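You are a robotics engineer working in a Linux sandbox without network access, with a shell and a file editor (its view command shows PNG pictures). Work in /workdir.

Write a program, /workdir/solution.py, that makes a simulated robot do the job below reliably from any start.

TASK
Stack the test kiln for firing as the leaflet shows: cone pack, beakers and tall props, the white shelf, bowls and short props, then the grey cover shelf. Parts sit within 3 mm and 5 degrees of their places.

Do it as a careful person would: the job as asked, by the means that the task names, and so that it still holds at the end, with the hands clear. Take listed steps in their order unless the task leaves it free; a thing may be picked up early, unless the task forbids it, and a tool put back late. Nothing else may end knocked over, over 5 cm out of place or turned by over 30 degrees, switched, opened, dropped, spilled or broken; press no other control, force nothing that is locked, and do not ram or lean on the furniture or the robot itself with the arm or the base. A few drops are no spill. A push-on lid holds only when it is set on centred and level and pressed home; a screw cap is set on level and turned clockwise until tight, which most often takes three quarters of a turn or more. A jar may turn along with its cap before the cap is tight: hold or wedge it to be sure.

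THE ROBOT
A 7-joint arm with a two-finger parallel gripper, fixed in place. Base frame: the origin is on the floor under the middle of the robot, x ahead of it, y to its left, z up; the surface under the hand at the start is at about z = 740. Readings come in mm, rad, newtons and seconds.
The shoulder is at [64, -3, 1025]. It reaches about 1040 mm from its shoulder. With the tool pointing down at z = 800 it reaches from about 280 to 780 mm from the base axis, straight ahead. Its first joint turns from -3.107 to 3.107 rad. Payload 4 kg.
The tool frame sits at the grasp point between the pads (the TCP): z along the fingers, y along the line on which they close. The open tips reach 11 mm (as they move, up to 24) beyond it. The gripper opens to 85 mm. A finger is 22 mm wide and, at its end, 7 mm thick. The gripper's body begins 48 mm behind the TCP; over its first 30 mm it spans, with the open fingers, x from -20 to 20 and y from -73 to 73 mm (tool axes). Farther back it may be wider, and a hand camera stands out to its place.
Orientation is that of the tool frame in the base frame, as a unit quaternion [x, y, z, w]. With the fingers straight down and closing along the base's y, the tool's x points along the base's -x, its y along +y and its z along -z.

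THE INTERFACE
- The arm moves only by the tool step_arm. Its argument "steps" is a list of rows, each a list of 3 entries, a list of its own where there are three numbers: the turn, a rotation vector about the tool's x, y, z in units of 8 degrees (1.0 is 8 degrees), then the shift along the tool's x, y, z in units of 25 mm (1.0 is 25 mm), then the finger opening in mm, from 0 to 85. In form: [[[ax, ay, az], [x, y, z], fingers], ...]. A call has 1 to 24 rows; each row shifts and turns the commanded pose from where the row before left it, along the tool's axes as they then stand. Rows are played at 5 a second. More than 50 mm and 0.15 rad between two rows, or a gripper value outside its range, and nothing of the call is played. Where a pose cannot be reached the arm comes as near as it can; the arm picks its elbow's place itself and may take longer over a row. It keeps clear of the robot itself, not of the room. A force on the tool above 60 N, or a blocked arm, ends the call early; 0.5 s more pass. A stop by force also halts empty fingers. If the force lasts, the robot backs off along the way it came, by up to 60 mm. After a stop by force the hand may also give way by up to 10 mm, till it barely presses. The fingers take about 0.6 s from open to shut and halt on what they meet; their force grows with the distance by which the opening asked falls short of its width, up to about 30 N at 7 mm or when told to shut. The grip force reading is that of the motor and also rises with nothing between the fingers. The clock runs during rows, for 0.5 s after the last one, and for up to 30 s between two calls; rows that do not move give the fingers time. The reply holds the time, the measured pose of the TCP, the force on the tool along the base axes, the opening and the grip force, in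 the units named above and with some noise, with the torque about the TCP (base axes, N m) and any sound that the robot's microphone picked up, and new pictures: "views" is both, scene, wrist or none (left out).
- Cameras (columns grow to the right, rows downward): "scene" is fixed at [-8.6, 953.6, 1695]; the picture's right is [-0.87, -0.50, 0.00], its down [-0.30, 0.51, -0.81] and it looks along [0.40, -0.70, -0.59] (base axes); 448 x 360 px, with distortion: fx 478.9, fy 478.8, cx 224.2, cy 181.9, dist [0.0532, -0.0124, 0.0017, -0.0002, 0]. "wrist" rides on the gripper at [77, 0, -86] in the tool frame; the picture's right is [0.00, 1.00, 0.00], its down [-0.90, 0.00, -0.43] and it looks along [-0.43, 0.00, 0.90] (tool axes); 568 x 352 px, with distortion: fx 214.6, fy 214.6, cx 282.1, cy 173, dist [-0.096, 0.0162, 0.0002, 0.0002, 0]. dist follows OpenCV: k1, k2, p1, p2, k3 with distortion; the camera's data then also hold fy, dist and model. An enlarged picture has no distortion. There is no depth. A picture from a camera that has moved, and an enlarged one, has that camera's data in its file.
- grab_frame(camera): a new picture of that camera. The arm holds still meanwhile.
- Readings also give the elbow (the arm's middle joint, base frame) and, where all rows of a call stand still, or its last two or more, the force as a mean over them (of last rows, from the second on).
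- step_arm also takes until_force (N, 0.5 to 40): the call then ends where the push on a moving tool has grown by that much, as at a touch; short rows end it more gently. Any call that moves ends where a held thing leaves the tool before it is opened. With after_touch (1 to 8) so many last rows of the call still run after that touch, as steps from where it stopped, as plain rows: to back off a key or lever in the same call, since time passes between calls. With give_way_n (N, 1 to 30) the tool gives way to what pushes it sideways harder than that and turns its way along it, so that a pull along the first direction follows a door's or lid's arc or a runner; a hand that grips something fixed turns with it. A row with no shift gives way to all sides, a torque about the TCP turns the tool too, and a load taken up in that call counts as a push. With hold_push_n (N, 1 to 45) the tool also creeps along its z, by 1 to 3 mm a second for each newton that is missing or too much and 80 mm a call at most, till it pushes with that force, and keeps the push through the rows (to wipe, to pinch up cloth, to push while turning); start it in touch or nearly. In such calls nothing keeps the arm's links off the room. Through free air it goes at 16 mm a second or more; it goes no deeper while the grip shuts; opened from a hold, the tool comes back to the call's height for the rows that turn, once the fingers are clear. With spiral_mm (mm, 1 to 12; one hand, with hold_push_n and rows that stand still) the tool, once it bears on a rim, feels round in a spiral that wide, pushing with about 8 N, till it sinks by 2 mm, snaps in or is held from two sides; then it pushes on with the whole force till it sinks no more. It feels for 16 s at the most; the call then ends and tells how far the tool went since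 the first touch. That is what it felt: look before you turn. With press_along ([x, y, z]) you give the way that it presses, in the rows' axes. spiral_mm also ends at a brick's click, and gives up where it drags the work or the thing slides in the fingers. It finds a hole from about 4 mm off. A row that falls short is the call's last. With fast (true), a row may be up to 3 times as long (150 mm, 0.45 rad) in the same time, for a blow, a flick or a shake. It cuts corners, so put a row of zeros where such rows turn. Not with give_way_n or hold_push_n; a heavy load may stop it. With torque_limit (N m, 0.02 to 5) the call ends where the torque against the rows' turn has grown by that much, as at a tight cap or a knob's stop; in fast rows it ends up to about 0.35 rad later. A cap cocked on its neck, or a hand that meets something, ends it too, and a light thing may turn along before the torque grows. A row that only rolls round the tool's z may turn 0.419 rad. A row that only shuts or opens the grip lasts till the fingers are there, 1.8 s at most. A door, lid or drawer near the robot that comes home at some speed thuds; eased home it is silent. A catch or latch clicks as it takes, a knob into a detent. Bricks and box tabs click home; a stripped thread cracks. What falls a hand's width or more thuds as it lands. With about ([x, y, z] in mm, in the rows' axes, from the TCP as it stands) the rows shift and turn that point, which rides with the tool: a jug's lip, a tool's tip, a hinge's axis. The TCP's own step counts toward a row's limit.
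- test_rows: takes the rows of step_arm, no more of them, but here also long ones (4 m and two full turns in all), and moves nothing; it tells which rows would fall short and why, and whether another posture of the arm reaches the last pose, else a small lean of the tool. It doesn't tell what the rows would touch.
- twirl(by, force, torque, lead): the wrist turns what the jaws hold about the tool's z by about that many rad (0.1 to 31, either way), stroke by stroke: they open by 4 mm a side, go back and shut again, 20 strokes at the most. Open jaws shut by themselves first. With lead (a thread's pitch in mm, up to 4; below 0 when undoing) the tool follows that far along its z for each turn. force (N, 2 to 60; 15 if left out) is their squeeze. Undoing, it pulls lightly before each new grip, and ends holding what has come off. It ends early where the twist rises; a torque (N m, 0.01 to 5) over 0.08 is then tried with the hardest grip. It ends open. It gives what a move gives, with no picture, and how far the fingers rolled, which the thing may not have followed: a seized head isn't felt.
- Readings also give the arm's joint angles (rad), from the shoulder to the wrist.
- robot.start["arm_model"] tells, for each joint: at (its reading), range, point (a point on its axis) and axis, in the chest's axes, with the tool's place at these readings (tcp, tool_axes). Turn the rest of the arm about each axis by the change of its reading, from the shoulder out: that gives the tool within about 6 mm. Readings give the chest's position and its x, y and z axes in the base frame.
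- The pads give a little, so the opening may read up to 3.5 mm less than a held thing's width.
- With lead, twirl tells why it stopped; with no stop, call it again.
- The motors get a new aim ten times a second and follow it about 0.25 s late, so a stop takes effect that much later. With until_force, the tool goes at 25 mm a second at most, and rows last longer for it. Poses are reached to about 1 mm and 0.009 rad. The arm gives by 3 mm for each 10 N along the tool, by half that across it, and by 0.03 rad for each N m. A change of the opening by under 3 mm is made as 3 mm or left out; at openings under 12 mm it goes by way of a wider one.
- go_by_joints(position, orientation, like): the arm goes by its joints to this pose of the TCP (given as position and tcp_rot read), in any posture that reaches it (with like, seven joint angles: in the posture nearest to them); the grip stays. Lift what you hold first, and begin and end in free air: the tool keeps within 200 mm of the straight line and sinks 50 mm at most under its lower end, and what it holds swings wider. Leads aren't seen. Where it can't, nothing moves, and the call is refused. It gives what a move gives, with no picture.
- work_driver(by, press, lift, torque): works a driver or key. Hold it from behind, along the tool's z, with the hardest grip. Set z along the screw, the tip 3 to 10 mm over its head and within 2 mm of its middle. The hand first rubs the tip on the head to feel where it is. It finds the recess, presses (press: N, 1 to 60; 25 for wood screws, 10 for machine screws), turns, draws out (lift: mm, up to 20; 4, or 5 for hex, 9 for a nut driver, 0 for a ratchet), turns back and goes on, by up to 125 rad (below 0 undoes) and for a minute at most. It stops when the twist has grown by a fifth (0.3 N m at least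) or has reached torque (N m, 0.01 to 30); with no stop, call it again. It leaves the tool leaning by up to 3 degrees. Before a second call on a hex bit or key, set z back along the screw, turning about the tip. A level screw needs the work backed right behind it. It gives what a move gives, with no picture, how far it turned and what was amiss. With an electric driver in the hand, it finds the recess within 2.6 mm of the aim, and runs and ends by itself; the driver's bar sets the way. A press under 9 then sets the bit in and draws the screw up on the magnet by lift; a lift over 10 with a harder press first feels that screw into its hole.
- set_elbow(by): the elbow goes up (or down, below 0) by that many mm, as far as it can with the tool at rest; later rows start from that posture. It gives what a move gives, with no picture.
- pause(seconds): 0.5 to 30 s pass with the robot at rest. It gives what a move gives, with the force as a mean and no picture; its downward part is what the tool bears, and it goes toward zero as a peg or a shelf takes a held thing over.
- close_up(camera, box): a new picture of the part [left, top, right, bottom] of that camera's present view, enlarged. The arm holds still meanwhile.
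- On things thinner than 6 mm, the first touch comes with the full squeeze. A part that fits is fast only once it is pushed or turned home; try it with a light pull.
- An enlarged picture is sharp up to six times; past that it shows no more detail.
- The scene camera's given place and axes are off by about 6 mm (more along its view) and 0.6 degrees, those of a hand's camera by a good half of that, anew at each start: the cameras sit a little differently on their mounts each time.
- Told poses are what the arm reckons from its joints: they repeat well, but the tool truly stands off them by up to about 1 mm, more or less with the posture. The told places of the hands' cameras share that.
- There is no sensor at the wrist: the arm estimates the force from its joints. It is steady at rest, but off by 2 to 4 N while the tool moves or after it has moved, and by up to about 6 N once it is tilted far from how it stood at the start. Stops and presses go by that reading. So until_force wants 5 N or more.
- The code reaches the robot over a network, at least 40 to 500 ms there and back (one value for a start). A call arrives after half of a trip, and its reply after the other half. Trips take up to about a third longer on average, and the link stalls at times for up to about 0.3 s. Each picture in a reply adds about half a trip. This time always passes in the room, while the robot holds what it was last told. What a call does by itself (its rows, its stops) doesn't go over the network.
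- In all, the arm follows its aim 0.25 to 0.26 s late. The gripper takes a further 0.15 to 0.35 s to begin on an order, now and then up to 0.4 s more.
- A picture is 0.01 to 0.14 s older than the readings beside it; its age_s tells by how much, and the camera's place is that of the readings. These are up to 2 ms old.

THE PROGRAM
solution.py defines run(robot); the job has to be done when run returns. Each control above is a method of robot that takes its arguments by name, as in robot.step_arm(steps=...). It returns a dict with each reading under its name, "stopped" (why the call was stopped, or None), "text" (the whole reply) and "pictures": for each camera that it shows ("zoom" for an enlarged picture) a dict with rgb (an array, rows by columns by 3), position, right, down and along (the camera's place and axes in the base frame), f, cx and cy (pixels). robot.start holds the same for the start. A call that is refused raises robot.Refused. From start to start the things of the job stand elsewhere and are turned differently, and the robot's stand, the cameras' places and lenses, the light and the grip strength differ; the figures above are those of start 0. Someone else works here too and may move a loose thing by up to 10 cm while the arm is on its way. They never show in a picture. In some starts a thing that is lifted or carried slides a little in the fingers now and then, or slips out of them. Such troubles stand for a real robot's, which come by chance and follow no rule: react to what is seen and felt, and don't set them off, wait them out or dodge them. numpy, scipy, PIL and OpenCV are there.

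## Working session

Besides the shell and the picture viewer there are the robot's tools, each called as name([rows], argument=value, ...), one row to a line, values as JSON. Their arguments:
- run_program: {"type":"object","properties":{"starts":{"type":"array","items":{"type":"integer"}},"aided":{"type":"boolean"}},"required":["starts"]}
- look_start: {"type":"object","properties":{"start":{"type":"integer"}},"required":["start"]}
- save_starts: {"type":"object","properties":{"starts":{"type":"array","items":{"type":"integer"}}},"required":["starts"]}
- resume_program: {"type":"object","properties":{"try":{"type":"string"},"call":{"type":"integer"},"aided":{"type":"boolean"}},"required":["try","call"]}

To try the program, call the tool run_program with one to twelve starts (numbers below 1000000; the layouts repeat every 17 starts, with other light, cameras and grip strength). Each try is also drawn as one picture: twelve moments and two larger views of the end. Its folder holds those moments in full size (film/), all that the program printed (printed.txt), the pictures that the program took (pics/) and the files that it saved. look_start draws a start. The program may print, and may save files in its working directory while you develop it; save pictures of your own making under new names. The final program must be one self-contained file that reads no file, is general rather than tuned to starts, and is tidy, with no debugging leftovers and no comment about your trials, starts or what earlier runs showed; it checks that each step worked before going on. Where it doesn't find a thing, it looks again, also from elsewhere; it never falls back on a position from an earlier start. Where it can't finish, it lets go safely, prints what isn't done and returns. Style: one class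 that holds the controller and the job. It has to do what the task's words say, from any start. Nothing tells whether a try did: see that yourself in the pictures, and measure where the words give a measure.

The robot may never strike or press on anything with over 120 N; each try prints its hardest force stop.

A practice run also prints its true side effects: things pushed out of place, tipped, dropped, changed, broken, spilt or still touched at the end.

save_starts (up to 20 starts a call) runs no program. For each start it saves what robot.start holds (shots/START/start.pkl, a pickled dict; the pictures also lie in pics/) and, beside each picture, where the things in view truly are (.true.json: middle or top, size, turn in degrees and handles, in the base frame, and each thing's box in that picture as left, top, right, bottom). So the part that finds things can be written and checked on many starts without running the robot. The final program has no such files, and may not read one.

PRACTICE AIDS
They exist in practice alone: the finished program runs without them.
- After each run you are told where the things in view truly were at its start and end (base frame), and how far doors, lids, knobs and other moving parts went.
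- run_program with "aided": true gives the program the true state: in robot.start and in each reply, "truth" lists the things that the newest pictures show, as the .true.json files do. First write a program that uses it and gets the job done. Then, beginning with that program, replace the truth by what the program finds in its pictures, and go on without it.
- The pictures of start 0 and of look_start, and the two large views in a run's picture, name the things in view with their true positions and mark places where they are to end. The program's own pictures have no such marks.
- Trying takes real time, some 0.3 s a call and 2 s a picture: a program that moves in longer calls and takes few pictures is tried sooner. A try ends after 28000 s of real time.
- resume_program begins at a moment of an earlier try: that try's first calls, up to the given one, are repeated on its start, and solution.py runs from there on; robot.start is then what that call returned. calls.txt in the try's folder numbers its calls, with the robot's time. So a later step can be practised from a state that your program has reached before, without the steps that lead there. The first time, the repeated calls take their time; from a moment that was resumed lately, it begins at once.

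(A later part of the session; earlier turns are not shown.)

```bash
cd /workdir; cat dev/job.py | head -420
```

```text
    # ---- keeping track of the parts ----

    @staticmethod
    def upright(thing):
        return thing.turn[2, 2] > 0.99

    @staticmethod
    def fallen(thing):
        return bool(thing.turn[2, 2] < 0.8)

    def span(self, thing):
        """The heights of the thing's lowest and highest points."""
        heights = self.edge_points(thing)[:, 2]
        return heights.min() - COLLAR_HEIGHT * (KINDS[thing.kind].shape == "shelf"), heights.max()

    def frame(self, thing, margin):
        """Points round the thing that a close look has to take in."""
        kind = KINDS[thing.kind]
        rings = [self.circle(kind.radius + margin, z, count=8)[0] for z in (-margin / 2, kind.height + margin / 2)]
        return self.in_base(thing, np.vstack(rings))

    def on_kiln(self):
        return [thing for thing in self.things if self.apart(self.middle(thing), self.kiln.point) < KILN_RADIUS]

    def covered(self, thing):
        """Whether a shelf of the stack lies over the thing."""
        return any(KINDS[other.kind].shape == "shelf" and other.point[2] > max(thing.point[2], self.kiln.point[2]) + 40
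                   and self.apart(other.point, self.middle(thing)) < KINDS[other.kind].radius for other in self.things)

    def forget(self, thing):
        self.things = [other for other in self.things if other is not thing]

    def update(self, thing, views, reach, doubtful=False):
        """Measures the thing anew in these pictures; tells whether it is there, or None if they do not show its place.
        A doubtful thing may be the other way round and, if it has fallen, lie at any height and tilt."""
        guesses, loose, posts = [thing], doubtful and not self.upright(thing), self.obstacles(thing)
        if self.covered(thing) or self.likeness(thing, views, posts)[1][0] < 0.2:
            return None
        if doubtful and "prop" not in thing.kind:
            on_end = KINDS[thing.kind].shape == "round" and abs(thing.turn[2, 2]) > 0.8
            guesses.append(self.shifted(thing, np.pi * np.eye(6)[3 if on_end else 5], self.middle(thing)))
        fit, moved = (self.best_fit(guesses, views, posts, shift, loose) for shift in (0, reach))
        if moved.likeness > fit.likeness + 0.06:
            fit = moved
        if doubtful and fit.likeness < SURE_FIT and KINDS[thing.kind].shape != "shelf":
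            spot = np.array([*self.middle(thing)[:2], self.span(thing)[0]])
            ways = self.postures(thing.kind, False) + self.postures(thing.kind, True)
            other = self.best_fit([self.resting(thing.kind, spot, *way) for way in ways], views, posts, reach)
            if other.likeness > fit.likeness + 0.06:
                fit = other
        self.note('update', fit, thing) #DEV
        if fit.likeness < GOOD_FIT:
            return False
        thing.point, thing.turn = fit.point, fit.turn
        return True

    def view_from(self, point, side, height, points=None, back=0):
        """A picture of the point from this height over it, this far to its left and this far toward the robot,
        or from as much higher as is safe."""
        outward = self.azimuth(point)
        eye = point + height * UP + side * self.heading(outward + np.pi / 2) - back * self.heading(outward)
        options = np.array([(lift, yaw * DEG, lean * DEG, roll * DEG) for lift in (0, 30, 60, 100, 150)
                            for yaw in (0, -70, 70) for lean in (-12, 0, 14, 28) for roll in (-20, 0, 20)])
        poses = np.array([self.eye_pose(eye + lift * UP, outward + yaw, *tilts) for lift, yaw, *tilts in options])
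        turns = self.turn_of(poses)
        eyes = poses[:, :3] + turns @ self.eye
        right, down, along = self.eye_axes @ np.einsum("nij,ni->jn", turns, point - eyes)
        costs = ((right / along / 1.2) ** 2 + ((down / along + 0.15) / 0.6) ** 2
                 + np.linalg.norm(eyes - eye, axis=1) / 80 + options[:, 1:] ** 2 @ [0.3, 0.5, 1.0]
                 + 100 * ~self.reachable(poses) + 10 * np.maximum(25 - self.clearance(poses, self.moving_shape()), 0))
        self.travel(poses[costs.argmin()])
        return self.look(points)

    def neighbours_unmoved(self, point, busy):
        """Whether the things round this point still stand where they did, as far as a wide picture shows them."""
        view, posts = self.look(), self.cylinders(self.in_hand()) if self.held else self.cylinders(busy)
        shifts = np.mgrid[-2:3:2, -2:3:2, :1].reshape(3, -1).T
        for thing in self.things:
            if thing is busy or thing.doubted or self.covered(thing) or np.linalg.norm(thing.point - point) > 170:
                continue
            share, seen = self.likeness(thing, [view], np.vstack([self.obstacles(thing), posts]), shifts, 2.0)
            self.note('neighbour', thing, (share.max(), seen.mean())) #DEV
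            if seen.mean() > 0.35 and share.max() < 0.4:
                thing.doubted = True
                return False
        return True

    def inspect(self, thing):
        """Measures the thing from two sides, with its height and tilt if it has fallen, or searches for it if it is not
        there; tells whether it was."""
        self.opening = 85.0
        height = 330 if KINDS[thing.kind].shape == "shelf" else 200
        views = [self.view_from(self.middle(thing), side, height, self.frame(thing, 16)) for side in (70, -70)]
        thing.inspected = self.update(thing, views, 9, doubtful=True) is not False
        if not thing.inspected:
            self.refuted.append(thing)
            self.search(thing)
        return thing.inspected

    def review(self, views):
        """Checks the known things against wide pictures."""
        for thing in sorted(self.things, key=lambda thing: -thing.point[2]):
            before = thing.point, thing.turn
            there = self.update(thing, views, 6)
            if there is False:
                self.forget(thing)
            elif np.linalg.norm(thing.point - before[0]) < 4.5:
                thing.point, thing.turn = before
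            else:
                thing.place, thing.inspected = None, False

    def survey(self):
        """Looks over the whole table, and again from elsewhere while parts are missing; tells whether all are found."""
        for spots, height in SURVEYS:
            views = []
            for x, y in spots:
                self.travel(self.eye_pose(self.in_base(self.kiln, np.array([x, y, height])), 0.0, 14 * DEG))
                self.opening = 85.0
                views.append(self.look())
            self.review(views)
            self.find_parts(views)
            if not self.missing():
                return True
        return False

    def search(self, thing):
        """Looks for a thing that is not where it was."""
        self.forget(thing)
        self.rise(max(0, self.table + 200 - self.pose()[2]), 25)
        self.opening = 85.0
        views = [self.view_from(thing.point, side, 340) for side in (90, -90)]
        self.review(views)
        self.find_parts(views, FAIR_FIT)
        if self.missing():
            self.survey()

    # ---- grips ----

    def ways_to_hold(self, name, turning):
        """The grips on a part, as hand poses in its own frame: from above, or from all sides for turning it over.
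        Grips of one family are alike but for the part's symmetry."""
        kind, grips = KINDS[name], []
        all_round = np.arange(0, 360, 2.5) * DEG

        def add(tips, yaws, roll, lean, width, family, cost=0.0, play=16):
            tcp = tips - self.tip(width) * self.turn_of([0, 0, 0, 0, roll, lean])[:, 2]
            grips.extend(Record(pose=np.array([*self.spin(yaw) @ tcp, yaw, roll, lean]), width=width,
                                opening=min(width + play, 85), family=(roll, lean, *family), cost=cost) for yaw in yaws)

        leans = np.arange(-180, 180, 7.5) if turning else np.arange(-10, 56, 2.5 if kind.shape == "shelf" else 5)
        for lean in leans * DEG:
            sine, cosine = np.sin(lean), np.cos(lean)
            if kind.shape == "round":
                holds = [(0.62 * kind.height, 4), (0.62 * kind.height, 10)]
                for z, depth in holds if turning else [(kind.height - kind.hold, kind.hold)]:
                    tips = np.array([depth * sine, 0, z - depth * cosine])
                    add(tips, all_round[::4], 0, lean, 2 * kind.radius, [depth], cost=(depth < 5) / 2)
            elif kind.shape == "pack":
                for yaw, width in zip(np.arange(4) * np.pi / 2, PACK_SIZE[[1, 0, 1, 0]]):
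                    for ahead in (5, -1):
                        tips = np.array([ahead * sine, 0, 2.5 + 11 * abs(sine)])
                        cost = (width == PACK_SIZE[0]) / 2 + (5 - ahead) / 10
                        add(tips, [yaw], 0, lean, width, [yaw, ahead], cost)
            elif 0 <= lean < 42 * DEG:
                depth = max(2, 13 - 22 * sine)
                sunk = 22 * cosine + (depth + 22 * sine) * np.tan(lean)
                inner = 4.7 + min(3, (32.4 - sunk) / 2)
                for side, front in ((0, inner + sunk), (np.pi, -inner)):
                    tips = np.array([front - 11 * cosine, 0, kind.height - depth - 11 * sine])
                    add(tips, THIRDS + side, 0, lean, SPOKE_WIDTH, [side], play=7)
        if turning and kind.shape == "round":
            for side in (-1, 1):
                tips = np.array([0, 7 * side, kind.height / 2])
                add(tips, all_round, side * np.pi / 2, 0, kind.height, [], cost=4)
        return grips

    def on(self, place, poses):
        """Hand poses given in the frame of a thing or a place, in the base frame."""
        return self.pose_of(self.in_base(place, poses), place.turn @ self.turn_of(poses))

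    def grip_costs(self, grips, place, thing):
        """How awkward each grip is on the thing when it is at this place; infinite where it cannot be done."""
        poses = self.on(place, np.array([grip.pose for grip in grips]))
        headroom = 30 if KINDS[thing.kind].shape == "shelf" else 60
        possible = ((abs(poses[:, 4]) < 0.45) & (abs(poses[:, 5]) < 1.2)
                    & self.reachable(poses, thing) & self.reachable(self.raised(poses, headroom), thing))
        ground = self.span(place)[0]
        level = max(ground, place.point[2]) if self.upright(place) else ground
        gaps = np.full(len(grips), -1.0)
        for width, opening in {(grip.width, grip.opening) for grip in grips}:
            these = possible & np.array([grip.width == width for grip in grips])
            these[these] = self.lowest(poses[these], self.hand_shape(width)) > ground + 1.2
            if these.any():
                gaps[these] = self.clearance(poses[these], self.hand_shape(opening), thing, level)
        twist = abs(poses[:, 3] - self.azimuth(poses))
        strain = np.maximum(np.linalg.norm(self.wrist(poses), axis=1) - self.stretch(None)[1] + 20, 0) / 40
        costs = 0.5 * twist**2 + poses[:, 4:] ** 2 @ [8, 2] + strain + 6 * np.exp(-np.maximum(gaps, 0) / 4)
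        return np.where(gaps > 1, costs, np.inf)

    def choose_grip(self, thing, place, origin=None):
        """The best grip to take the thing by, and the grip of its family that it is set down by."""
        origin = origin or thing
        grips = self.grips[thing.kind, self.fallen(origin) or self.fallen(place)]
        taking, setting = self.grip_costs(grips, origin, thing), self.grip_costs(grips, place, thing)
        best = {}
        for index in np.argsort(-setting):
            best[grips[index].family] = index
        costs = taking + [setting[best[grip.family]] + grip.cost for grip in grips]
        if np.isinf(costs.min()):
            return None
        grip = grips[costs.argmin()]
        return Record(taking=grip, setting=grips[best[grip.family]], cost=costs.min())

    def spare_spots(self, thing):
        """Spots on the open table with room for the thing, the best first."""
        posts, radius = self.obstacles(thing), KINDS[thing.kind].radius
        fan = self.heading(np.arange(-70, 71, 5) * DEG)
        spots = np.vstack([self.shoulder + reach * fan for reach in range(400, 660, 50)])
        spots[:, 2] = self.table
        behind, beside, _ = (spots - self.kiln.point).T
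        spots = spots[(behind > radius + 70 - TABLE_FRONT) & (abs(beside) < 560)]
        room = (self.apart(spots[:, None], posts) - posts[:, 3]).min(1) - radius
        ample = 70 if self.upright(thing) else 130
        merit = np.minimum(room, ample) - 0.03 * np.linalg.norm(spots - thing.point, axis=1)
        spots = self.peaks(np.where(room > 15, merit, -np.inf), spots, -np.inf, 90, 5)
        if KINDS[thing.kind].shape == "shelf":
            others = [other for other in self.things if other is not thing]
            empty = [np.array(rest[:3]) for rest in self.rests
                     if all(self.apart(other.point, rest) > radius + KINDS[other.kind].radius for other in others)]
            spots = empty + [spot + COLLAR_HEIGHT * UP for spot in spots]
        return spots

    def spare_place(self, thing):
        """Where and how to set the thing down so that it gets nearer to being put in its place: standing if that can
        be done, else lying so that it can be stood up next."""
        yaws = np.arange(0, 360, 30) * DEG if KINDS[thing.kind].shape != "round" else [0.0]
        spots, place = self.spare_spots(thing), next(place for place in self.places if place.kind == thing.kind)
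        for lying in (False, True) if self.fallen(thing) else (False,):
            for spot in spots:
                standing = [Record(kind=thing.kind, point=spot, turn=self.spin(yaw)) for yaw in yaws]
                steps = [(step, [place]) for step in standing]
                if lying:
                    ways = self.postures(thing.kind, True)[:24:3]
                    steps = [(self.resting(thing.kind, spot, *way), standing[::3]) for way in ways]
                options = []
                for step, goals in steps:
                    there = self.choose_grip(thing, step)
                    onward = [self.choose_grip(thing, goal, step) for goal in goals if there]
                    options += [(there.cost + plan.cost, step) for plan in onward if plan]
                    if there and not lying and not any(onward):
                        options.append((there.cost + 20, step))
                if options:
                    return min(options, key=lambda option: option[0])[1]
        return None

    def gets_boxed_in(self, thing):
        """Whether the stack, by the time the part is due, would leave the hand too little room at it."""
        top = max(place.point[2] for place in self.places if place.kind == thing.kind) + 55
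        grips = self.grips[thing.kind, False]
        now = self.grip_costs(grips, thing, thing).min()
        self.rests.append((*self.kiln.point[:2], top, KINDS["white shelf"].radius))
        later = self.grip_costs(grips, thing, thing).min()
        self.rests.pop()
        return later >= now + 1.2

    def graspable(self, thing, gone):
        """Whether the hand would have room at the thing if these others were gone."""
        known = self.things
        self.things = [other for other in known if not any(other is one for one in gone)]
        costs = self.grip_costs(self.grips[thing.kind, self.fallen(thing)], thing, thing)
        self.things = known
        return np.isfinite(costs).any()

    # ---- moving one part ----

    def approach(self, thing, place):
        """Brings the open hand just over the thing and aims it by a close look; gives the grips to use, or None."""
        for _ in range(3):
            plan = self.choose_grip(thing, place)
            if plan is None:
                return None
            grip = plan.taking
            aim = self.on(thing, grip.pose)
            height = self.span(thing)[1] + 9 - self.lowest(aim[None], self.hand_shape(grip.opening))[0]
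            self.opening = min(self.opening, grip.opening)
            if not self.travel(self.raised(aim, height)):
                return None
            self.fingers(grip.opening)
            there = self.update(thing, [self.look(self.frame(thing, 10))], 6)
            if there is False or not self.neighbours_unmoved(thing.point, thing):
                self.search(thing)
                return None
            feasible = np.isfinite(self.grip_costs([grip], thing, thing)[0])
            if feasible and self.near(self.on(thing, grip.pose), aim, 6, 0.12):
                plan.height = height
                return plan
        return None

    def take(self, thing, plan):
        """Grips the thing and lifts it off; tells whether it is in the hand."""
        grip = plan.taking
        if self.descend(self.on(thing, grip.pose), plan.height - 3):
            self.fingers(0.0)
            self.note('shut', thing) #DEV
            if abs(self.reading["width"] - grip.width + 1) < 4:
                turn = self.turn_of(grip.pose).T
                point = (thing.point - self.reading["position"]) @ self.measured_turn()
                point[1] = -turn[1] @ grip.pose[:3]
                self.held = Record(thing=thing, width=self.reading["width"], turn=turn, point=point)
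                on_rest = KINDS[thing.kind].shape == "shelf" and abs(thing.point[2] - self.table - REST_HEIGHT) < 4
                if on_rest and len(self.rests) < 2:
                    self.rests.append((*thing.point, REST_RADIUS))
                thing.place = None
                self.rise(20, 8)
                return True
            self.fingers(grip.opening)
        self.rise(plan.height + 10)
        self.search(thing)
        return False

    def in_hand(self):
        turn, held = self.measured_turn(), self.held
        return Record(kind=held.thing.kind, point=self.reading["position"] + turn @ held.point, turn=turn @ held.turn)

    def measure_held(self, steady=False):
        """Looks at how the part sits in the fingers, in which it may have slid or, unless it hangs steady, swung."""
        thing, tcp, turn = self.in_hand(), np.array(self.reading["position"]), self.measured_turn()
        frame, posts = self.frame(thing, 8), self.obstacles(self.held.thing)
        view = self.look(np.vstack([frame, frame - 18 * UP]))
        across = turn[:, 1]
        level = np.cross(across, UP)
        freedom = np.zeros((6, 6))
        freedom[:3, :3] = 8 * UP, level, 0.3 * across
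        freedom[3:, 3:] = (0.015 if steady else 0.04) * across, 0.01 * level, 0.01 * UP
        slides = np.arange(-27, 5, 1.5)[:, None] * UP
        fits = []
        for swing in [0] if steady else [0, -1.5, 1.5, -3, 3, -5, 5, -8, 8]:
            shares = self.likeness(self.shifted(thing, swing * freedom[3], tcp), [view], posts, slides, 1.5)[0]
            for slide in [0 * UP] + self.peaks(shares, slides, 0, 4, 3 if steady else 1):
                fit = self.refine(thing, [view], posts, freedom, tcp, np.array([slide[2] / 8, 0, 0, swing, 0, 0]))
                risen = max(fit.point[2] - thing.point[2] - 1, 0)
                fit.likeness = self.likeness(fit, [view], posts, slack=0.8)[0][0] - 0.02 * abs(swing) - 0.02 * risen
                fits.append(fit)
        fit = max(fits, key=lambda fit: fit.likeness)
        self.note('held', fit, thing) #DEV
        if fit.likeness > 0.5:
            self.held.point, self.held.turn = turn.T @ (fit.point - tcp), turn.T @ fit.turn

    def set_down(self, place, plan):
        """Sets the held part down at the place and lets go; tells whether it got there."""
        thing = self.held.thing
        wanted = self.turn_of(self.on(place, plan.setting.pose)) @ self.turn_of(plan.taking.pose).T

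        def goal():
            turn = wanted @ self.held.turn.T
            return self.pose_of(place.point - 0.3 * UP - turn @ self.held.point, turn)

        if not self.travel(self.raised(goal(), 30)) or not self.neighbours_unmoved(place.point, thing):
            return False
        hanging = KINDS[thing.kind].shape == "round" and self.upright(thing) and self.upright(place)
        for steady in (hanging, False, False):
            self.measure_held(steady)
            self.descend(goal(), 12)
            self.note('down', self.in_hand(), place) #DEV
            if not self.holds():
                return False
            if self.pose()[2] < goal()[2] + 2.5:
                break
            self.rise(100 if hanging else 30)
        else:
            return False
        self.fingers(plan.setting.opening)
        self.held = None
        thing.point, thing.turn = place.point, wanted
        self.rise(self.span(thing)[1] + 22 - self.lowest(self.pose()[None], self.hand_shape(self.opening))[0], 12)
        return True

    def let_go(self):
        """Puts what the hand still holds back where it came from, or else straight down."""
        if self.holds():
            thing = self.held.thing
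            turn = thing.turn @ self.held.turn.T
            goal = self.pose_of(thing.point - turn @ self.held.point, turn)
            if not self.travel(self.raised(goal, 30)):
                goal = self.raised(self.pose(), self.table - self.span(self.in_hand())[0])
            self.descend(goal, min(12, self.pose()[2] - goal[2]))
        self.fingers(min(self.held.width + 14, 85))
        self.forget(self.held.thing)
        self.held = None
        self.rise(max(60, self.table + 200 - self.pose()[2]), 20)

    @staticmethod
    def offset(thing, place):
        """How far the thing is from the place, as a share of what is allowed."""
        shape, swing = KINDS[thing.kind].shape, place.turn.T @ thing.turn
        period = {"round": 1e-9, "pack": 2 * np.pi, "shelf": 120 * DEG}[shape]
        yaw = (np.arctan2(swing[1, 0], swing[0, 0]) + period / 2) % period - period / 2
        tilt = np.arccos(np.clip(swing[2, 2], -1, 1))
        return max(np.linalg.norm(thing.point - place.point) / 3, np.hypot(yaw, tilt) / (5 * DEG))

    def carry(self, thing, place):
        """Moves the thing to the place, and sees afterward where it is."""
        self.note('carry', thing, place) #DEV
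        self.begun = True
        plan, stood = self.approach(thing, place), self.upright(thing)
        if plan is None or not self.take(thing, plan):
            return
        if not self.set_down(place, plan):
            self.let_go()
            self.survey()
            return
        thing.inspected = stood and self.upright(thing)
        if self.update(thing, [self.look(self.frame(thing, 12))], 9) is False:
            self.forget(thing)
            self.survey()

    # ---- the job ----

    def lay_out(self):
        """The places of all parts, in the order in which they are filled."""
```

```bash
cd /workdir; sed -n 420,581p dev/job.py; sed -n 248,315p dev/core.py
```

```text
        """The places of all parts, in the order in which they are filled."""
        shelf = KINDS["tall prop"].height
        upper = shelf + KINDS["white shelf"].height
        polar = [(0, 0, 0),
                 *((BEAKER_CIRCLE, bearing, 0) for bearing in BEAKER_PLACES.values()),
                 *((COLLAR_CIRCLE, bearing, 0) for bearing in THIRDS),
                 (0, 0, shelf),
                 *((BOWL_CIRCLE, bearing + 60 * DEG, upper) for bearing in THIRDS),
                 *((COLLAR_CIRCLE, bearing, upper) for bearing in THIRDS),
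                 (0, 0, upper + KINDS["short prop"].height)]
        for name, (radius, bearing, z) in zip(PARTS, polar):
            point = self.in_base(self.kiln, radius * self.heading(np.float64(bearing)) + z * UP)
            turn = self.kiln.turn @ self.spin(-np.pi / 2 * (name == "cone pack"))
            self.places.append(Record(kind=name, point=point, turn=turn, stage=z + (name != "cone pack"), tries=0))

    def open_places(self):
        """The places still to be filled. A part counts as placed when it is well within the tolerance, or just
        within it after several tries."""
        for place in self.places:
            for thing in self.things:
                if (thing.kind == place.kind and thing.place is None and not self.covered(thing)
                        and self.offset(thing, place) < (0.65 if place.tries < 3 else 0.9)):
                    thing.place = place
        return [place for place in self.places if not any(thing.place is place for thing in self.things)]

    def target(self, place):
        """The place as it is aimed at: what stands on the white shelf goes by where that shelf has come to lie."""
        shelf = next(thing for thing in self.things if thing.kind == "white shelf")
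        if shelf.place is None or place.point[2] < shelf.point[2] + 5:
            return place
        yaw = np.arctan2(*(shelf.place.turn.T @ shelf.turn)[1::-1, 0])
        moved = shelf.point + self.spin((yaw + 60 * DEG) % (120 * DEG) - 60 * DEG) @ (place.point - shelf.place.point)
        share = 0.5 if place.kind == "bowl" else 1.0
        return Record(kind=place.kind, point=place.point + share * (moved - place.point) * [1, 1, 0], turn=place.turn)

    def check_stack(self):
        """Looks into the stack from three sides; tells whether all that it shows of the placed parts is in order."""
        placed = [thing for thing in self.things if thing.place]
        top = max(self.span(thing)[1] for thing in placed) - self.kiln.point[2]
        points = np.vstack([self.circle(115, z, self.kiln.point, 12)[0] for z in (0, top)])
        self.opening = 85.0
        views = [self.view_from(self.kiln.point, side, 290, points, back)
                 for side, back in ((240, 0), (0, 220), (-240, 0))]
        sound = True
        for thing in placed:
            if self.covered(thing):
                share, seen = self.coloured_share(thing, views)
                self.note('covered', thing, (share, seen)) #DEV
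                if seen > 0.03 and share < 0.5 and not thing.doubted:
                    thing.place, thing.doubted, sound = None, True, False
            elif self.update(thing, views, 6) is False:
                self.forget(thing)
                sound = False
            elif self.offset(thing, thing.place) > 0.9:
                thing.place, sound = None, False
        self.find_parts(views, FAIR_FIT)
        return sound

    def in_the_way(self, due, place):
        """The highest part on the kiln that has to come off before the due one can go to this place, if any."""
        def blocks(thing):
            if thing.place:
                return thing.place.stage > place.stage
            return thing.kind != place.kind or self.apart(self.middle(thing), place.point) < 65

        blocking = [thing for thing in self.on_kiln() if thing is not due and blocks(thing)]
        return max(blocking, key=lambda thing: self.span(thing)[1], default=None)

    def put_aside(self, thing):
        """A move of the thing to the open table or, where the hand has no room at it, of one of its neighbours
        or of the top of the stack."""
        def gap(other):
            return self.apart(self.middle(other), self.middle(thing)) - KINDS[other.kind].radius

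        others = [other for other in self.things if other is not thing]
        placed = [other for other in others if other.place]
        beside = [other for other in others if gap(other) < 130 and abs(self.span(other)[0] - self.span(thing)[0]) < 40
                  and (other.place is None or other.point[2] > thing.point[2] - 25)]
        if not self.graspable(thing, beside):
            top = max(placed, key=lambda other: self.span(other)[1], default=None)
            beside = [top] if self.graspable(thing, beside + placed) else []
        for other in [thing, *sorted(beside, key=gap)]:
            spare = self.spare_place(other)
            if spare:
                return other, spare
        return thing, None

    def next_move(self, place):
        """The part to move next and where to, for this place to be filled."""
        def distances(thing):
            return max(self.apart(thing.point, self.kiln.point), KILN_RADIUS), self.apart(thing.point, place.point)

        loose = [thing for thing in self.things if thing.place is None]
        due = min((thing for thing in loose if thing.kind == place.kind), key=distances)
        blocking = self.in_the_way(due, place)
        if blocking:
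            return self.put_aside(blocking)
        for thing in loose:
            if thing is due or KINDS[thing.kind].shape != "round":
                continue
            if self.fallen(thing) or self.gets_boxed_in(thing):
                other, spare = self.put_aside(thing)
                if spare:
                    return other, spare
        if self.fallen(due) or self.choose_grip(due, self.target(place)) is None:
            return self.put_aside(due)
        place.tries += 1
        return due, self.target(place)

    def look_under_shelf(self):
        """Moves a shelf that a lost part may have rolled under; tells whether there was one left to move."""
        for thing in self.things:
            if KINDS[thing.kind].shape == "shelf" and thing.place is None and thing.kind not in self.looked_under:
                self.looked_under.append(thing.kind)
                spare = self.spare_place(thing)
                if spare:
                    self.carry(thing, spare)
                    return True
        return False

    def stack(self):
        """Fills the places in their order; gives the reason if it cannot go on."""
        if not self.measure_kiln():
            return "the kiln was not found"
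        self.lay_out()
        for _ in range(80):
            if self.missing() and not self.survey():
                if self.begun and self.look_under_shelf():
                    continue
                return "not found: " + ", ".join(self.missing())
            if not all(thing.inspected or self.inspect(thing) for thing in self.things):
                continue
            waiting = self.open_places()
            if (not waiting or KINDS[waiting[0].kind].shape == "shelf") and not self.check_stack():
                continue
            if not waiting:
                return None
            thing, goal = self.next_move(waiting[0])
            if goal is None:
                return f"the hand finds no way to take the {thing.kind}"
            self.carry(thing, goal)
        return "too many tries"

    def run(self):
        try:
            self.unfold()
            trouble = self.stack()
            self.opening = 85.0
            self.unfold()
        except self.robot.Refused as refusal:
            trouble = f"a move was refused ({refusal})"
            if self.held:
                self.let_go()
        if trouble:
            undone = [place.kind for place in self.open_places()] if self.places else PARTS
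            print(f"Not finished: {trouble}. Not in place: {', '.join(undone)}.")
        else:
            print("The kiln is stacked.")


def run(robot):
    KilnStacker(robot).run()
        for px, py, top, radius, _ in posts[posts[:, 2] > ground + 2.5]:
            beside, above = np.hypot(x - px, y - py) - radius, z - top
            distance = np.where((beside > 0) & (above > 0), np.hypot(beside, above), np.maximum(beside, above))
            gap = np.minimum(gap, distance)
        return (gap - balls[:, 3]).min(1)

    def moving_shape(self):
        balls = self.hand_shape(self.opening if self.held is None else self.held.width)
        if self.held is None:
            return balls
        load = self.outline(self.held.thing)
        load[:, :3] = load[:, :3] @ self.held.turn.T + self.held.point
        return np.vstack([balls, load])

    # ---- moving ----

    def play(self, poses, **options):
        """Plays the poses as rows; tells whether all of them ran."""
        for first in range(0, len(poses), 24):
            point, turn = np.array(self.reading["position"]), self.measured_turn()
            rows = []
            for pose in poses[first:first + 24]:
                goal = self.turn_of(pose)
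                swing = Rotation.from_matrix(turn.T @ goal).as_rotvec() / (8 * DEG)
                rows.append([swing.tolist(), (turn.T @ (pose[:3] - point) / 25).tolist(), float(self.opening)])
                point, turn = pose[:3], goal
            self.reading = self.robot.step_arm(steps=rows, **options)
            if self.reading["stopped"]:
                return False
        return True

    @staticmethod
    def pace(path, step):
        """Poses along the path, one for each row, that start and end gently and rest at the end."""
        legs = np.diff(path, axis=0)
        rows = np.maximum(np.linalg.norm(legs[:, :3], axis=1) / step, np.linalg.norm(legs[:, 3:], axis=1) / 0.125)
        along = np.concatenate([[0], np.cumsum(rows + 1e-9)])
        count = int(np.ceil(along[-1])) + 1
        strides = np.minimum(np.minimum(np.arange(1, count + 1), np.arange(count, 0, -1)) / 2, 1)
        marks = np.concatenate([np.cumsum(strides) / strides.sum(), [1, 1]]) * along[-1]
        return np.column_stack([np.interp(marks, along, column) for column in path.T])

    def straight(self, goal, step=25.0, **options):
        path = self.within_reach(np.linspace(self.pose(), goal, 12))
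        path[0], path[-1] = self.pose(), goal
        return self.play(self.pace(path, step), **options)

    def settle(self, goal):
        for _ in range(2):
            error = self.pose() - goal
            if np.linalg.norm(error[:3]) < 1.0 and np.linalg.norm(error[3:]) < 0.012:
                break
            if np.linalg.norm(error[:3]) > 15 or not self.play(np.array([goal + error / 3] * 3)):
                return False
        return np.linalg.norm(self.pose()[:3] - goal[:3]) < 3

    def sweep(self, start, goal):
        """Poses round the shoulder from start to goal. They lean less where the wrist would else flip over."""
        across = np.linspace(start, goal, 30)
        reach = np.linspace(self.apart(start, self.shoulder), self.apart(goal, self.shoulder), 30)
        bearing = np.linspace(self.azimuth(start), self.azimuth(goal), 30)
        across[:, :2] = self.shoulder[:2] + reach[:, None] * self.heading(bearing)[:, :2]
        between, lean = across[1:-1], np.eye(6)[5]
        margins = np.outer(8 * DEG * np.sin(np.linspace(0, np.pi, len(between))), lean)
        for _ in range(20):
            probes = self.within_reach(self.raised(between + margins, 40))
            between[~self.reachable(probes) & (between[:, 5] > 0)] -= 3 * DEG * lean
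        self.note('sweep', across, np.linspace(start, goal, 30)) #DEV
```

```bash
cd /workdir; cat dev/see.py
```

```text
    # ---- the parts' shapes ----

    @staticmethod
    def loft(rings, painted):
        """Points on the edges of the surface through these closed rings. Each row holds the point, the way along
        the edge, the normals on its two sides, whether it is a crease and whether it has the part's colour."""
        rings = np.array(rings, float)
        ahead = np.roll(rings, -1, axis=1)
        normals = np.cross(ahead[1:] - rings[:-1], rings[1:] - ahead[:-1])
        normals /= np.linalg.norm(normals, axis=-1, keepdims=True)
        rows = []
        for i, j in np.ndindex(len(rings) - 2, rings.shape[1]):
            edges = [(ahead[i + 1, j], normals[i, j], i in (0, len(rings) - 3))]
            if i + 3 < len(rings):
                edges.append((rings[i + 2, j], normals[i + 1, j - 1], False))
            for end, beside, outermost in edges:
                start, normal = rings[i + 1, j], normals[i + 1, j]
                count, crease = int(np.ceil(np.linalg.norm(end - start) / 4.2)), outermost or beside @ normal < 0.75
                step = (end - start) / count
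                rows += [[*(start + step * (k + 0.5)), *step, *beside, *normal, crease, painted] for k in range(count)]
        return np.array(rows)

    def edge_model(self, kind):
        def solid(rings, painted=True):
            first, last = ((ring + ring.mean(0)) / 2 for ring in (rings[0], rings[-1]))
            return self.loft([first, *rings, last], painted)

        if kind.shape == "round":
            return solid([self.circle(radius * 1.002, z, count=36)[0] for radius, z in kind.profile])
        if kind.shape == "pack":
            bearings = (np.arange(4)[:, None] * 90 + [0, 30, 60, 90]).ravel() * DEG
            core = np.repeat([(1, 1, 0), (-1, 1, 0), (-1, -1, 0), (1, -1, 0)], 4, axis=0) * (PACK_SIZE / 2 - PACK_EDGE)
            base = [core + PACK_EDGE * np.cos(a) * self.heading(bearings)
                    + (PACK_SIZE[2] / 2 + np.sign(a) * (PACK_SIZE[2] / 2 - PACK_EDGE) + PACK_EDGE * np.sin(a)) * UP
                    for a in np.array([-75, -45, -15, 15, 45, 75]) * DEG]
            base = [base[0] * [0.01, 0.01, 1], *base, base[-1] * [0.01, 0.01, 1]]
            corners = self.heading(THIRDS - np.pi / 2)
            cones = [solid([corners * radius + (x, 0, z) for radius, z in CONE_PROFILE], False) for x in CONE_PLACES]
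            return np.vstack([solid(base), *cones])
        edge = np.arcsin(SPOKE_WIDTH / 2 / SHELF_HOLE)
        window = np.vstack([SHELF_HOLE * self.heading(np.linspace(120 * DEG - edge, edge, 16)),
                            SPOKE_WIDTH / np.sqrt(3) * self.heading(60 * DEG)])
        wider = 2 * window - window.mean(0)
        top = kind.height * UP
        rings = np.array([wider, window, window + top, wider + top])
        disc = solid([self.circle(kind.radius, z, count=72)[0] for z in (0, kind.height)], False)
        return np.vstack([disc, *(self.loft(rings @ self.spin(a).T, False) for a in THIRDS)])

    def edge_points(self, thing):
        return self.in_base(thing, self.models[thing.kind])

    # ---- seeing the parts ----

    @staticmethod
    def chroma(rgb):
        red, green, blue = np.moveaxis(np.log(rgb + 6), -1, 0)
        return np.stack([red - green, (red + green) / 2 - blue], -1)

    def develop(self, view):
        """Adds to a picture what the search for parts works on."""
        smooth = cv2.GaussianBlur(view.rgb, (0, 0), np.clip(view.f / 400, 0.5, 1.3))
        tint = (self.chroma(smooth) - self.cast).astype(np.float32)
        view.tone, view.clear, view.colours = np.log(smooth + 12), self.unhidden(view), {}
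        view.hue = np.degrees(np.arctan2(tint[..., 1], tint[..., 0])) % 360
        view.saturation = np.linalg.norm(tint, axis=-1)
        return view

    @staticmethod
    def colour(view, name):
        """How much each pixel has the colour of this kind of part."""
        if name not in view.colours:
            low, high, pale = KINDS[name].colour or (-9, 369, 1e-9)
            view.colours[name] = (np.clip((view.saturation / pale - 1) / 0.75, 0, 1)
                                  * np.clip(np.minimum(view.hue - low, high - view.hue) / 4 + 0.6, 0, 1))
        return view.colours[name]

    def contrast(self, view, pixels, step):
        return np.linalg.norm(self.sample(view.tone, pixels + step) - self.sample(view.tone, pixels - step), axis=-1)

    def polarity(self, view, name, pixels, outward):
        """1 at edges that may be the outline of a part of this kind; little where its colour is stronger outside."""
        inside, outside = (self.sample(self.colour(view, name), side) * self.sample(view.saturation, side)
                           for side in (pixels - outward, pixels + outward))
        return np.clip(((inside + 0.05) / (outside + 0.05) - 0.55) / 0.3, 0.1, 1)

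    def in_sight(self, points, eye, posts):
        """Whether none of the upright cylinders stands between these points and the camera above them."""
        rays, offsets = (eye - points)[:, None], posts[:, :2] - points[:, None, :2]
        enter, leave = (np.clip((z - points[:, 2:]) / np.maximum(rays[..., 2], 1), 0, 1)
                        for z in (posts[:, 4], posts[:, 2] - 2))
        nearest = np.clip((offsets * rays[..., :2]).sum(-1) / ((rays[..., :2] ** 2).sum(-1) + 1e-6), enter, leave)
        return ~((leave > enter) & (self.apart(offsets, nearest[..., None] * rays) < posts[:, 3])).any(1)

    def contour(self, thing, view, posts):
        """The thing's edges that the camera sees: points in the base frame, the way outward across them in the picture,
        their lengths as seen, and the pixels to a millimetre."""
        model, eye = self.models[thing.kind], self.camera(view)[0]
        sight = (eye - thing.point) @ thing.turn - model[:, :3]
        front, back = ((model[:, k:k + 3] * sight).sum(1) > 0 for k in (6, 9))
        shown = (front != back) | (front & (model[:, 12] > 0))
        model, outline = model[shown], (front != back)[shown]
        points = self.in_base(thing, model)
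        along, outward = (self.project(view, points + way @ thing.turn.T) - self.project(view, points)
                          for way in (model[:, 3:6], model[:, 6:9] + model[:, 9:12]))
        length = np.linalg.norm(along, axis=1) + 1e-6
        across = along[:, ::-1] * [1, -1] / length[:, None]
        across[(across * outward).sum(1) < 0] *= -1
        scale = view.f / max((thing.point - eye) @ view.axes[2], 40)
        length = np.minimum(length / scale, 5)
        return Record(points=points, across=across, painted=model[:, 13] > 0, outline=outline, scale=scale,
                      length=length, weight=length * self.in_sight(points, eye, posts))

    def likeness(self, thing, views, posts, shifts=np.zeros((1, 3)), slack=1.3):
        """For each shift of the thing, the share of its contour that shows as an edge of its colour, and how many
        whole views of it that share rests on."""
        found, seen = np.zeros(len(shifts)), np.zeros(len(shifts))
        for view in views:
            edges = self.contour(thing, view, posts)
            pixels = self.project(view, edges.points + shifts[:, None])
            telling = np.where(edges.painted, 1, 0.25)
            weight = telling * edges.weight * self.sample(view.clear, pixels) / (telling @ edges.length)
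            if not weight.any():
                continue
            step, colour = edges.across * max(1.2, slack * edges.scale), self.colour(view, thing.kind)
            sharp = np.minimum(self.contrast(view, pixels, step) / 0.3, 1)
            inside, outside = self.sample(colour, pixels - step), self.sample(colour, pixels + step)
            painted = np.where(edges.outline, inside * self.polarity(view, thing.kind, pixels, step),
                               np.maximum(inside, outside))
            found += (weight * sharp * np.where(edges.painted, painted, 1)).sum(1)
            seen += weight.sum(1)
        return found / (seen + 0.05), seen

    def coloured_share(self, thing, views):
        """The share of the thing's visible surface that has its colour, and how much of the surface that is."""
        model, posts = self.models[thing.kind], self.obstacles(thing)
        points = self.edge_points(thing)
        found = seen = 0.0
        for view in views:
            eye, pixels = self.camera(view)[0], self.project(view, points)
            facing = ((model[:, 9:12] @ thing.turn.T) * (eye - points)).sum(1) > 0.3 * np.linalg.norm(eye - thing.point)
            weight = facing * model[:, 13] * self.in_sight(points, eye, posts) * self.sample(view.clear, pixels)
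            found, seen = found + weight @ self.sample(self.colour(view, thing.kind), pixels), seen + weight.sum()
        return found / (seen + 1), seen / len(model)

    @staticmethod
    def shifted(thing, twist, pivot):
        turn = Rotation.from_rotvec(twist[3:]).as_matrix()
        return Record(kind=thing.kind, point=pivot + turn @ (thing.point - pivot) + twist[:3], turn=turn @ thing.turn)

    def refine(self, thing, views, posts, freedom, pivot=None, prior=None):
        """Fits the thing's contour to the edges in the pictures. Each row of freedom is a way in which it may
        differ from its pose so far: a shift and a turn about the pivot, as large as is to be expected."""
        pivot = thing.point if pivot is None else pivot
        amounts = np.zeros(len(freedom)) if prior is None else prior
        fitted = self.shifted(thing, amounts @ freedom, pivot)
        for reach in (3.0, 2.0, 1.2, 0.8):
            slopes, gaps, weights = [], [], []
            for view in views:
                edges = self.contour(fitted, view, posts)
                span = max(1.6, reach * edges.scale)
                offsets = np.linspace(-span, span, 25)
                pixels = self.project(view, edges.points)
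                lines = pixels[:, None] + offsets[:, None] * edges.across[:, None]
                step = edges.across[:, None] * 0.8
                polarity = self.polarity(view, thing.kind, lines, 2.5 * step)
                contrast = self.contrast(view, lines, step)
                contrast *= np.where((edges.outline & edges.painted)[:, None], polarity, 1)
                best = (contrast * (1 - 0.6 * (offsets / span) ** 2)).argmax(1)[:, None]
                peak = np.maximum(contrast - 0.7 * np.take_along_axis(contrast, best, 1), 1e-9)
                peak *= abs(offsets - offsets[best]) < 2
                moves = freedom[:, None, :3] + np.cross(freedom[:, None, 3:], edges.points - pivot)
                slope = ((self.project(view, edges.points + 0.01 * moves) - pixels) * edges.across).sum(-1).T * 100
                blur = np.hypot(0.5, 0.15 * edges.scale)
                slopes.append(slope / blur)
                gaps.append((peak * offsets).sum(1) / peak.sum(1) / blur)
                sharp = np.clip(contrast.max(1) / 0.15 - 0.2, 0, 1)
                weights.append(edges.weight / 12 * self.sample(view.clear, lines).min(1) * sharp)
            slopes, gaps, weights = np.vstack(slopes), np.concatenate(gaps), np.concatenate(weights)
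            change = np.zeros(len(freedom))
            for _ in range(5):
                trusted = slopes.T * (weights / (1 + ((gaps - slopes @ change) / (1.2 * reach)) ** 2))
                change = np.linalg.solve(trusted @ slopes + np.eye(len(freedom)), trusted @ gaps - amounts)
            amounts = amounts + change
            fitted = self.shifted(thing, amounts @ freedom, pivot)
        return fitted

    def postures(self, name, fallen):
        """The ways in which a part stands, or lies when it has fallen: its turn and its height over the ground."""
        kind, yaws = KINDS[name], np.arange(0, 360, 15) * DEG
        if not fallen:
            return [(self.spin(yaw), 0.0) for yaw in yaws[:{"round": 1, "pack": 12, "shelf": 8}[kind.shape]]]
        tips, lying = [Rotation.from_euler("x", np.pi / 2).as_matrix()], []
        if kind.shape == "round":
            walls = [np.subtract(kind.profile[wall + 1], kind.profile[wall]) for wall in kind.lies_on]
            tips = [Rotation.from_euler("y", np.arctan2(rise, flare)).as_matrix() for flare, rise in walls]
        for tipped in tips:
            lift = -(self.models[name][:, :3] @ tipped[2]).min()
            lying += [(self.spin(yaw) @ tipped, lift) for yaw in yaws]
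        if "prop" in name:
            return lying[:12]
        return lying + [(FINGERS_DOWN, kind.height)] * (kind.shape == "round")

    @staticmethod
    def resting(name, spot, turn, lift):
        """A part in this posture with its middle over the spot."""
        return Record(kind=name, point=spot + lift * UP - turn[:, 2] * [1, 1, 0] * KINDS[name].height / 2, turn=turn)

    @staticmethod
    def middle(thing):
        return thing.point + thing.turn[:, 2] * KINDS[thing.kind].height / 2

    def best_fit(self, guesses, views, posts, reach, loose=False):
        """The guess that fits the pictures best once it is shifted by up to reach and refined, with its likeness.
        A loose thing may also be tilted or stand higher or lower."""
        steps = np.linspace(-reach, reach, 2 * int(np.ceil(reach / 3)) + 1)
        shifts = np.stack(np.meshgrid(steps, steps, 0), -1).reshape(-1, 3)
        rough = []
        for guess in guesses:
            share, seen = self.likeness(guess, views, posts, shifts, 2.0)
            share *= np.minimum(seen / (0.7 * seen.max() + 1e-6), 1)
            point = guess.point + shifts[share.argmax()]
            rough.append((share.max(), Record(kind=guess.kind, point=point, turn=guess.turn)))
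        fits = []
        for _, guess in sorted(rough, key=lambda pair: -pair[0])[:3]:
            spins = KINDS[guess.kind].shape != "round" or abs(guess.turn[2, 2]) < 0.9
            freedom = np.diag([4, 4, 6 * loose, 0.15 * loose, 0.15 * loose, 0.15 * spins])
            fit = self.refine(guess, views, posts, freedom, self.middle(guess))
            fit.likeness, fit.seen = (value[0] for value in self.likeness(fit, views, posts))
            fits.append(fit)
        return max(fits, key=lambda fit: self.likeness(fit, views, posts, slack=0.8)[0][0] + 0.02 * self.upright(fit))

    def on_table(self, points):
        local = (points - self.kiln.point) @ self.kiln.turn
        back = np.where(abs(local[..., 1]) < LEAFLET_SPAN, LEAFLET_FOOT, TABLE_BACK)
        return (local[..., 0] > -TABLE_FRONT) & (local[..., 0] < back) & (abs(local[..., 1]) < TABLE_HALF)

    def plans(self, views, images, z, centre, half, cell):
        """The mean of one image from each view on the level plane at z, where the hand does not hide it."""
        corner, size = centre[:2] - half, 2 * np.asarray(half)
        seen = sum(self.floor_plan(view, view.clear, corner, size, z, cell) for view in views)
        total = sum(self.floor_plan(view, view.clear * image, corner, size, z, cell)
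                    for view, image in zip(views, images))
        return total / np.maximum(seen, 0.5), seen, self.grid(corner, size, z, cell)

    @staticmethod
    def peaks(score, cells, least, apart, count):
        spots = []
        while len(spots) < count and score.max() > least:
            spots.append(cells[np.unravel_index(score.argmax(), score.shape)])
            score = np.where(np.linalg.norm(cells - spots[-1], axis=-1) < apart, -np.inf, score)
        return spots

    def supports(self):
        """The level surfaces that small parts come to rest on, highest first: middle and radius."""
        shelves = [(thing.point + KINDS[thing.kind].height * UP, KINDS[thing.kind].radius)
                   for thing in self.things if KINDS[thing.kind].shape == "shelf"]
        levels = shelves + [(self.kiln.point, KILN_RADIUS), (self.kiln.point - KILN_HEIGHT * UP, TABLE_HALF * 1.5)]
        return sorted(levels, key=lambda level: -level[0][2])

    def coloured_spots(self, name, views):
        """Spots on the supports where the colour of this kind of part stands out, and no known part explains it."""
        shapes = [self.edge_points(thing) for thing in self.things]
        shapes.append(np.vstack([self.circle(KILN_RADIUS, z, self.kiln.point)[0] for z in (0, 20 - KILN_HEIGHT)]))
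        spots, vivid = [], 4 * KINDS[name].colour[2]
        for centre, radius in self.supports():
            images = [self.colour(view, name) * np.minimum(view.saturation / vivid, 2) for view in views]
            for view, image in zip(views, images):
                for shape in shapes:
                    if shape[:, 2].max() > centre[2] + 5:
                        self.blank(image, self.project(view, shape))
            half = np.minimum(radius, [TABLE_FRONT, TABLE_HALF])
            share, seen, cells = self.plans(views, images, centre[2] + 11, centre, half, 3.0)
            score = self.ring_mean(share, -9, 12, 3.0) - self.ring_mean(share, 45, 60, 3.0)
            score *= np.minimum(0.6 + 0.2 * seen, 1) * (self.on_table(cells) & (self.apart(cells, centre) < radius))
            if radius > KILN_RADIUS:
                for *foot, taken in [(*self.kiln.point, KILN_RADIUS), *self.rests]:
                    score *= self.apart(cells, foot) > taken
            spots += [spot - 11 * UP for spot in self.peaks(score, cells, 0.25, 26, 18)]
        return sorted(spots, key=lambda spot: spot[2])

    def shelf_spots(self, views, heights):
        """Spots at these heights over the table where the pictures show a pale disc with a darker middle."""
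        scores, grids, images = [], [], [view.tone.mean(-1) for view in views]
        for z in self.table + np.array(heights):
            light, seen, cells = self.plans(views, images, z + 9, self.kiln.point, [TABLE_FRONT, TABLE_HALF], 3.0)
            light = np.where(seen > 0.5, light, np.median(light[seen > 0.5]))
            hole, inner, outer, beyond = (self.ring_mean(light, *radii, 3.0)
                                          for radii in ((18, 38), (47, 62), (78, 90), (100, 112)))
            scores.append(np.minimum(inner - hole, 2 * (outer - beyond)) * self.on_table(cells))
            grids.append(cells - 9 * UP)
        return self.peaks(np.array(scores), np.array(grids), 0.08, 100, 3)

    def find_shelves(self, views):
        """Looks for missing shelves where they lie level, on a rest or on props, and then at any height and tilt."""
        level = [turn for turn, _ in self.postures("white shelf", False)]
        tilted = [Rotation.from_rotvec(tilt * DEG * axis).as_matrix() @ turn for turn in level
                  for tilt in (12, 25) for axis in self.heading(np.arange(0, 360, 45) * DEG)]
        rounds = [([REST_HEIGHT], level), ([KILN_HEIGHT + 100], level), (range(10, 130, 10), level + tilted)]
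        fits = []
        for heights, turns in rounds:
            if not any(KINDS[name].shape == "shelf" for name in self.missing()):
                return
            for spot in self.shelf_spots(views, heights):
                guesses = [Record(kind="white shelf", point=spot, turn=turn) for turn in turns]
                fit = self.best_fit(guesses, views, self.obstacles(), 9, loose=turns is not level)
                if fit.likeness < GOOD_FIT or turns is not level:
                    fit = self.best_fit([fit], views, self.obstacles(), 9, loose=True)
                fit.kind = self.shelf_kind(fit, views)
                if self.merit(fit) > 0.8:
                    self.admit(fit)
                elif self.merit(fit) > GOOD_FIT:
                    fits.append(fit)
        for fit in sorted(fits, key=self.merit, reverse=True):
            self.admit(fit)

    def overlaps(self, thing):
        """Whether the thing would reach into the kiln's body or into a known part."""
        points = self.edge_points(thing) - self.kiln.point
        if ((np.linalg.norm(points[:, :2], axis=1) < KILN_RADIUS - 4) & (points[:, 2] < -10)).any():
            return True
        balls = self.in_base(thing, self.outline(thing))[:, None]
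        return any(np.linalg.norm(balls - self.in_base(other, self.outline(other)), axis=-1).min() < 3.5
                   or np.linalg.norm(self.middle(thing) - self.middle(other)) < 20 for other in self.things)

    def missing(self):
        return [name for name in KINDS if sum(thing.kind == name for thing in self.things) < PARTS.count(name)]

    def find_parts(self, views, least=0.0):
        """Adds to the known things the missing ones that the pictures show with this merit at least."""
        self.find_shelves(views)
        for fit in self.candidates(views, fallen=False):
            if self.merit(fit) > SURE_FIT:
                self.admit(fit)
        for postures in [(False, True)] if self.begun else [(False,), (True,)]:
            fits = [fit for fallen in postures for fit in self.candidates(views, fallen)]
            for fit in sorted(fits, key=self.merit, reverse=True):
                if self.merit(fit) > least:
                    self.admit(fit)

    def candidates(self, views, fallen):
        """Fits of a standing or a fallen part at each spot that has the colour of a missing one."""
        for colour in dict.fromkeys(KINDS[name].colour for name in self.missing() if KINDS[name].colour):
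            names = [name for name in KINDS if KINDS[name].colour == colour]
            for spot in self.coloured_spots(names[0], views):
                if not set(names) & set(self.missing()):
                    break
                posts, probe = self.obstacles(), Record(kind=names[0], point=spot, turn=np.eye(3))
                ranks = [np.linalg.norm(view.eye - spot) / 1000 - self.likeness(probe, [view], posts)[1][0]
                         for view in views]
                guesses = [self.resting(name, spot, *way) for name in names for way in self.postures(name, fallen)]
                yield self.best_fit(guesses, [views[index] for index in np.argsort(ranks)[:3]], posts, 21)

    def merit(self, fit):
        """How far a fit can be trusted: less if little of it is seen, or if a closer look has refuted its like."""
        wrong = sum(other.kind == fit.kind and np.linalg.norm(self.middle(other) - self.middle(fit)) < 12
                    for other in self.refuted)
        return fit.likeness - 0.15 * max(1.7 - fit.seen, 0) - 0.15 * wrong

    def shelf_kind(self, shelf, views):
        """Tells the shelves apart by how light they are against the table."""
        face = self.in_base(shelf, self.circle(55, 9)[0])
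        around = self.circle(190, self.table - shelf.point[2], shelf.point)[0]
        ratios = []
        for view in views:
            lights = [self.visible(view, view.tone, points).mean(-1) for points in (face, around)]
            if min(map(len, lights)) > 12:
                ratios.append(np.median(lights[0]) - np.median(lights[1]))
        return "white shelf" if ratios and np.median(ratios) > 0.47 else "grey shelf"

    def admit(self, fit):
        """Takes a good fit among the known things. What has fallen or turns up late still wants a closer look."""
        if (fit.likeness > GOOD_FIT and fit.seen > 0.3 and fit.kind in self.missing()
                and not self.overlaps(fit) and not self.covered(fit)):
            fit.place, fit.doubted = None, False
            fit.inspected = self.upright(fit) and fit.kind != "cone pack" and not self.begun
            self.things.append(fit)
        self.note('admit', fit, any(fit is t for t in self.things)) #DEV
```

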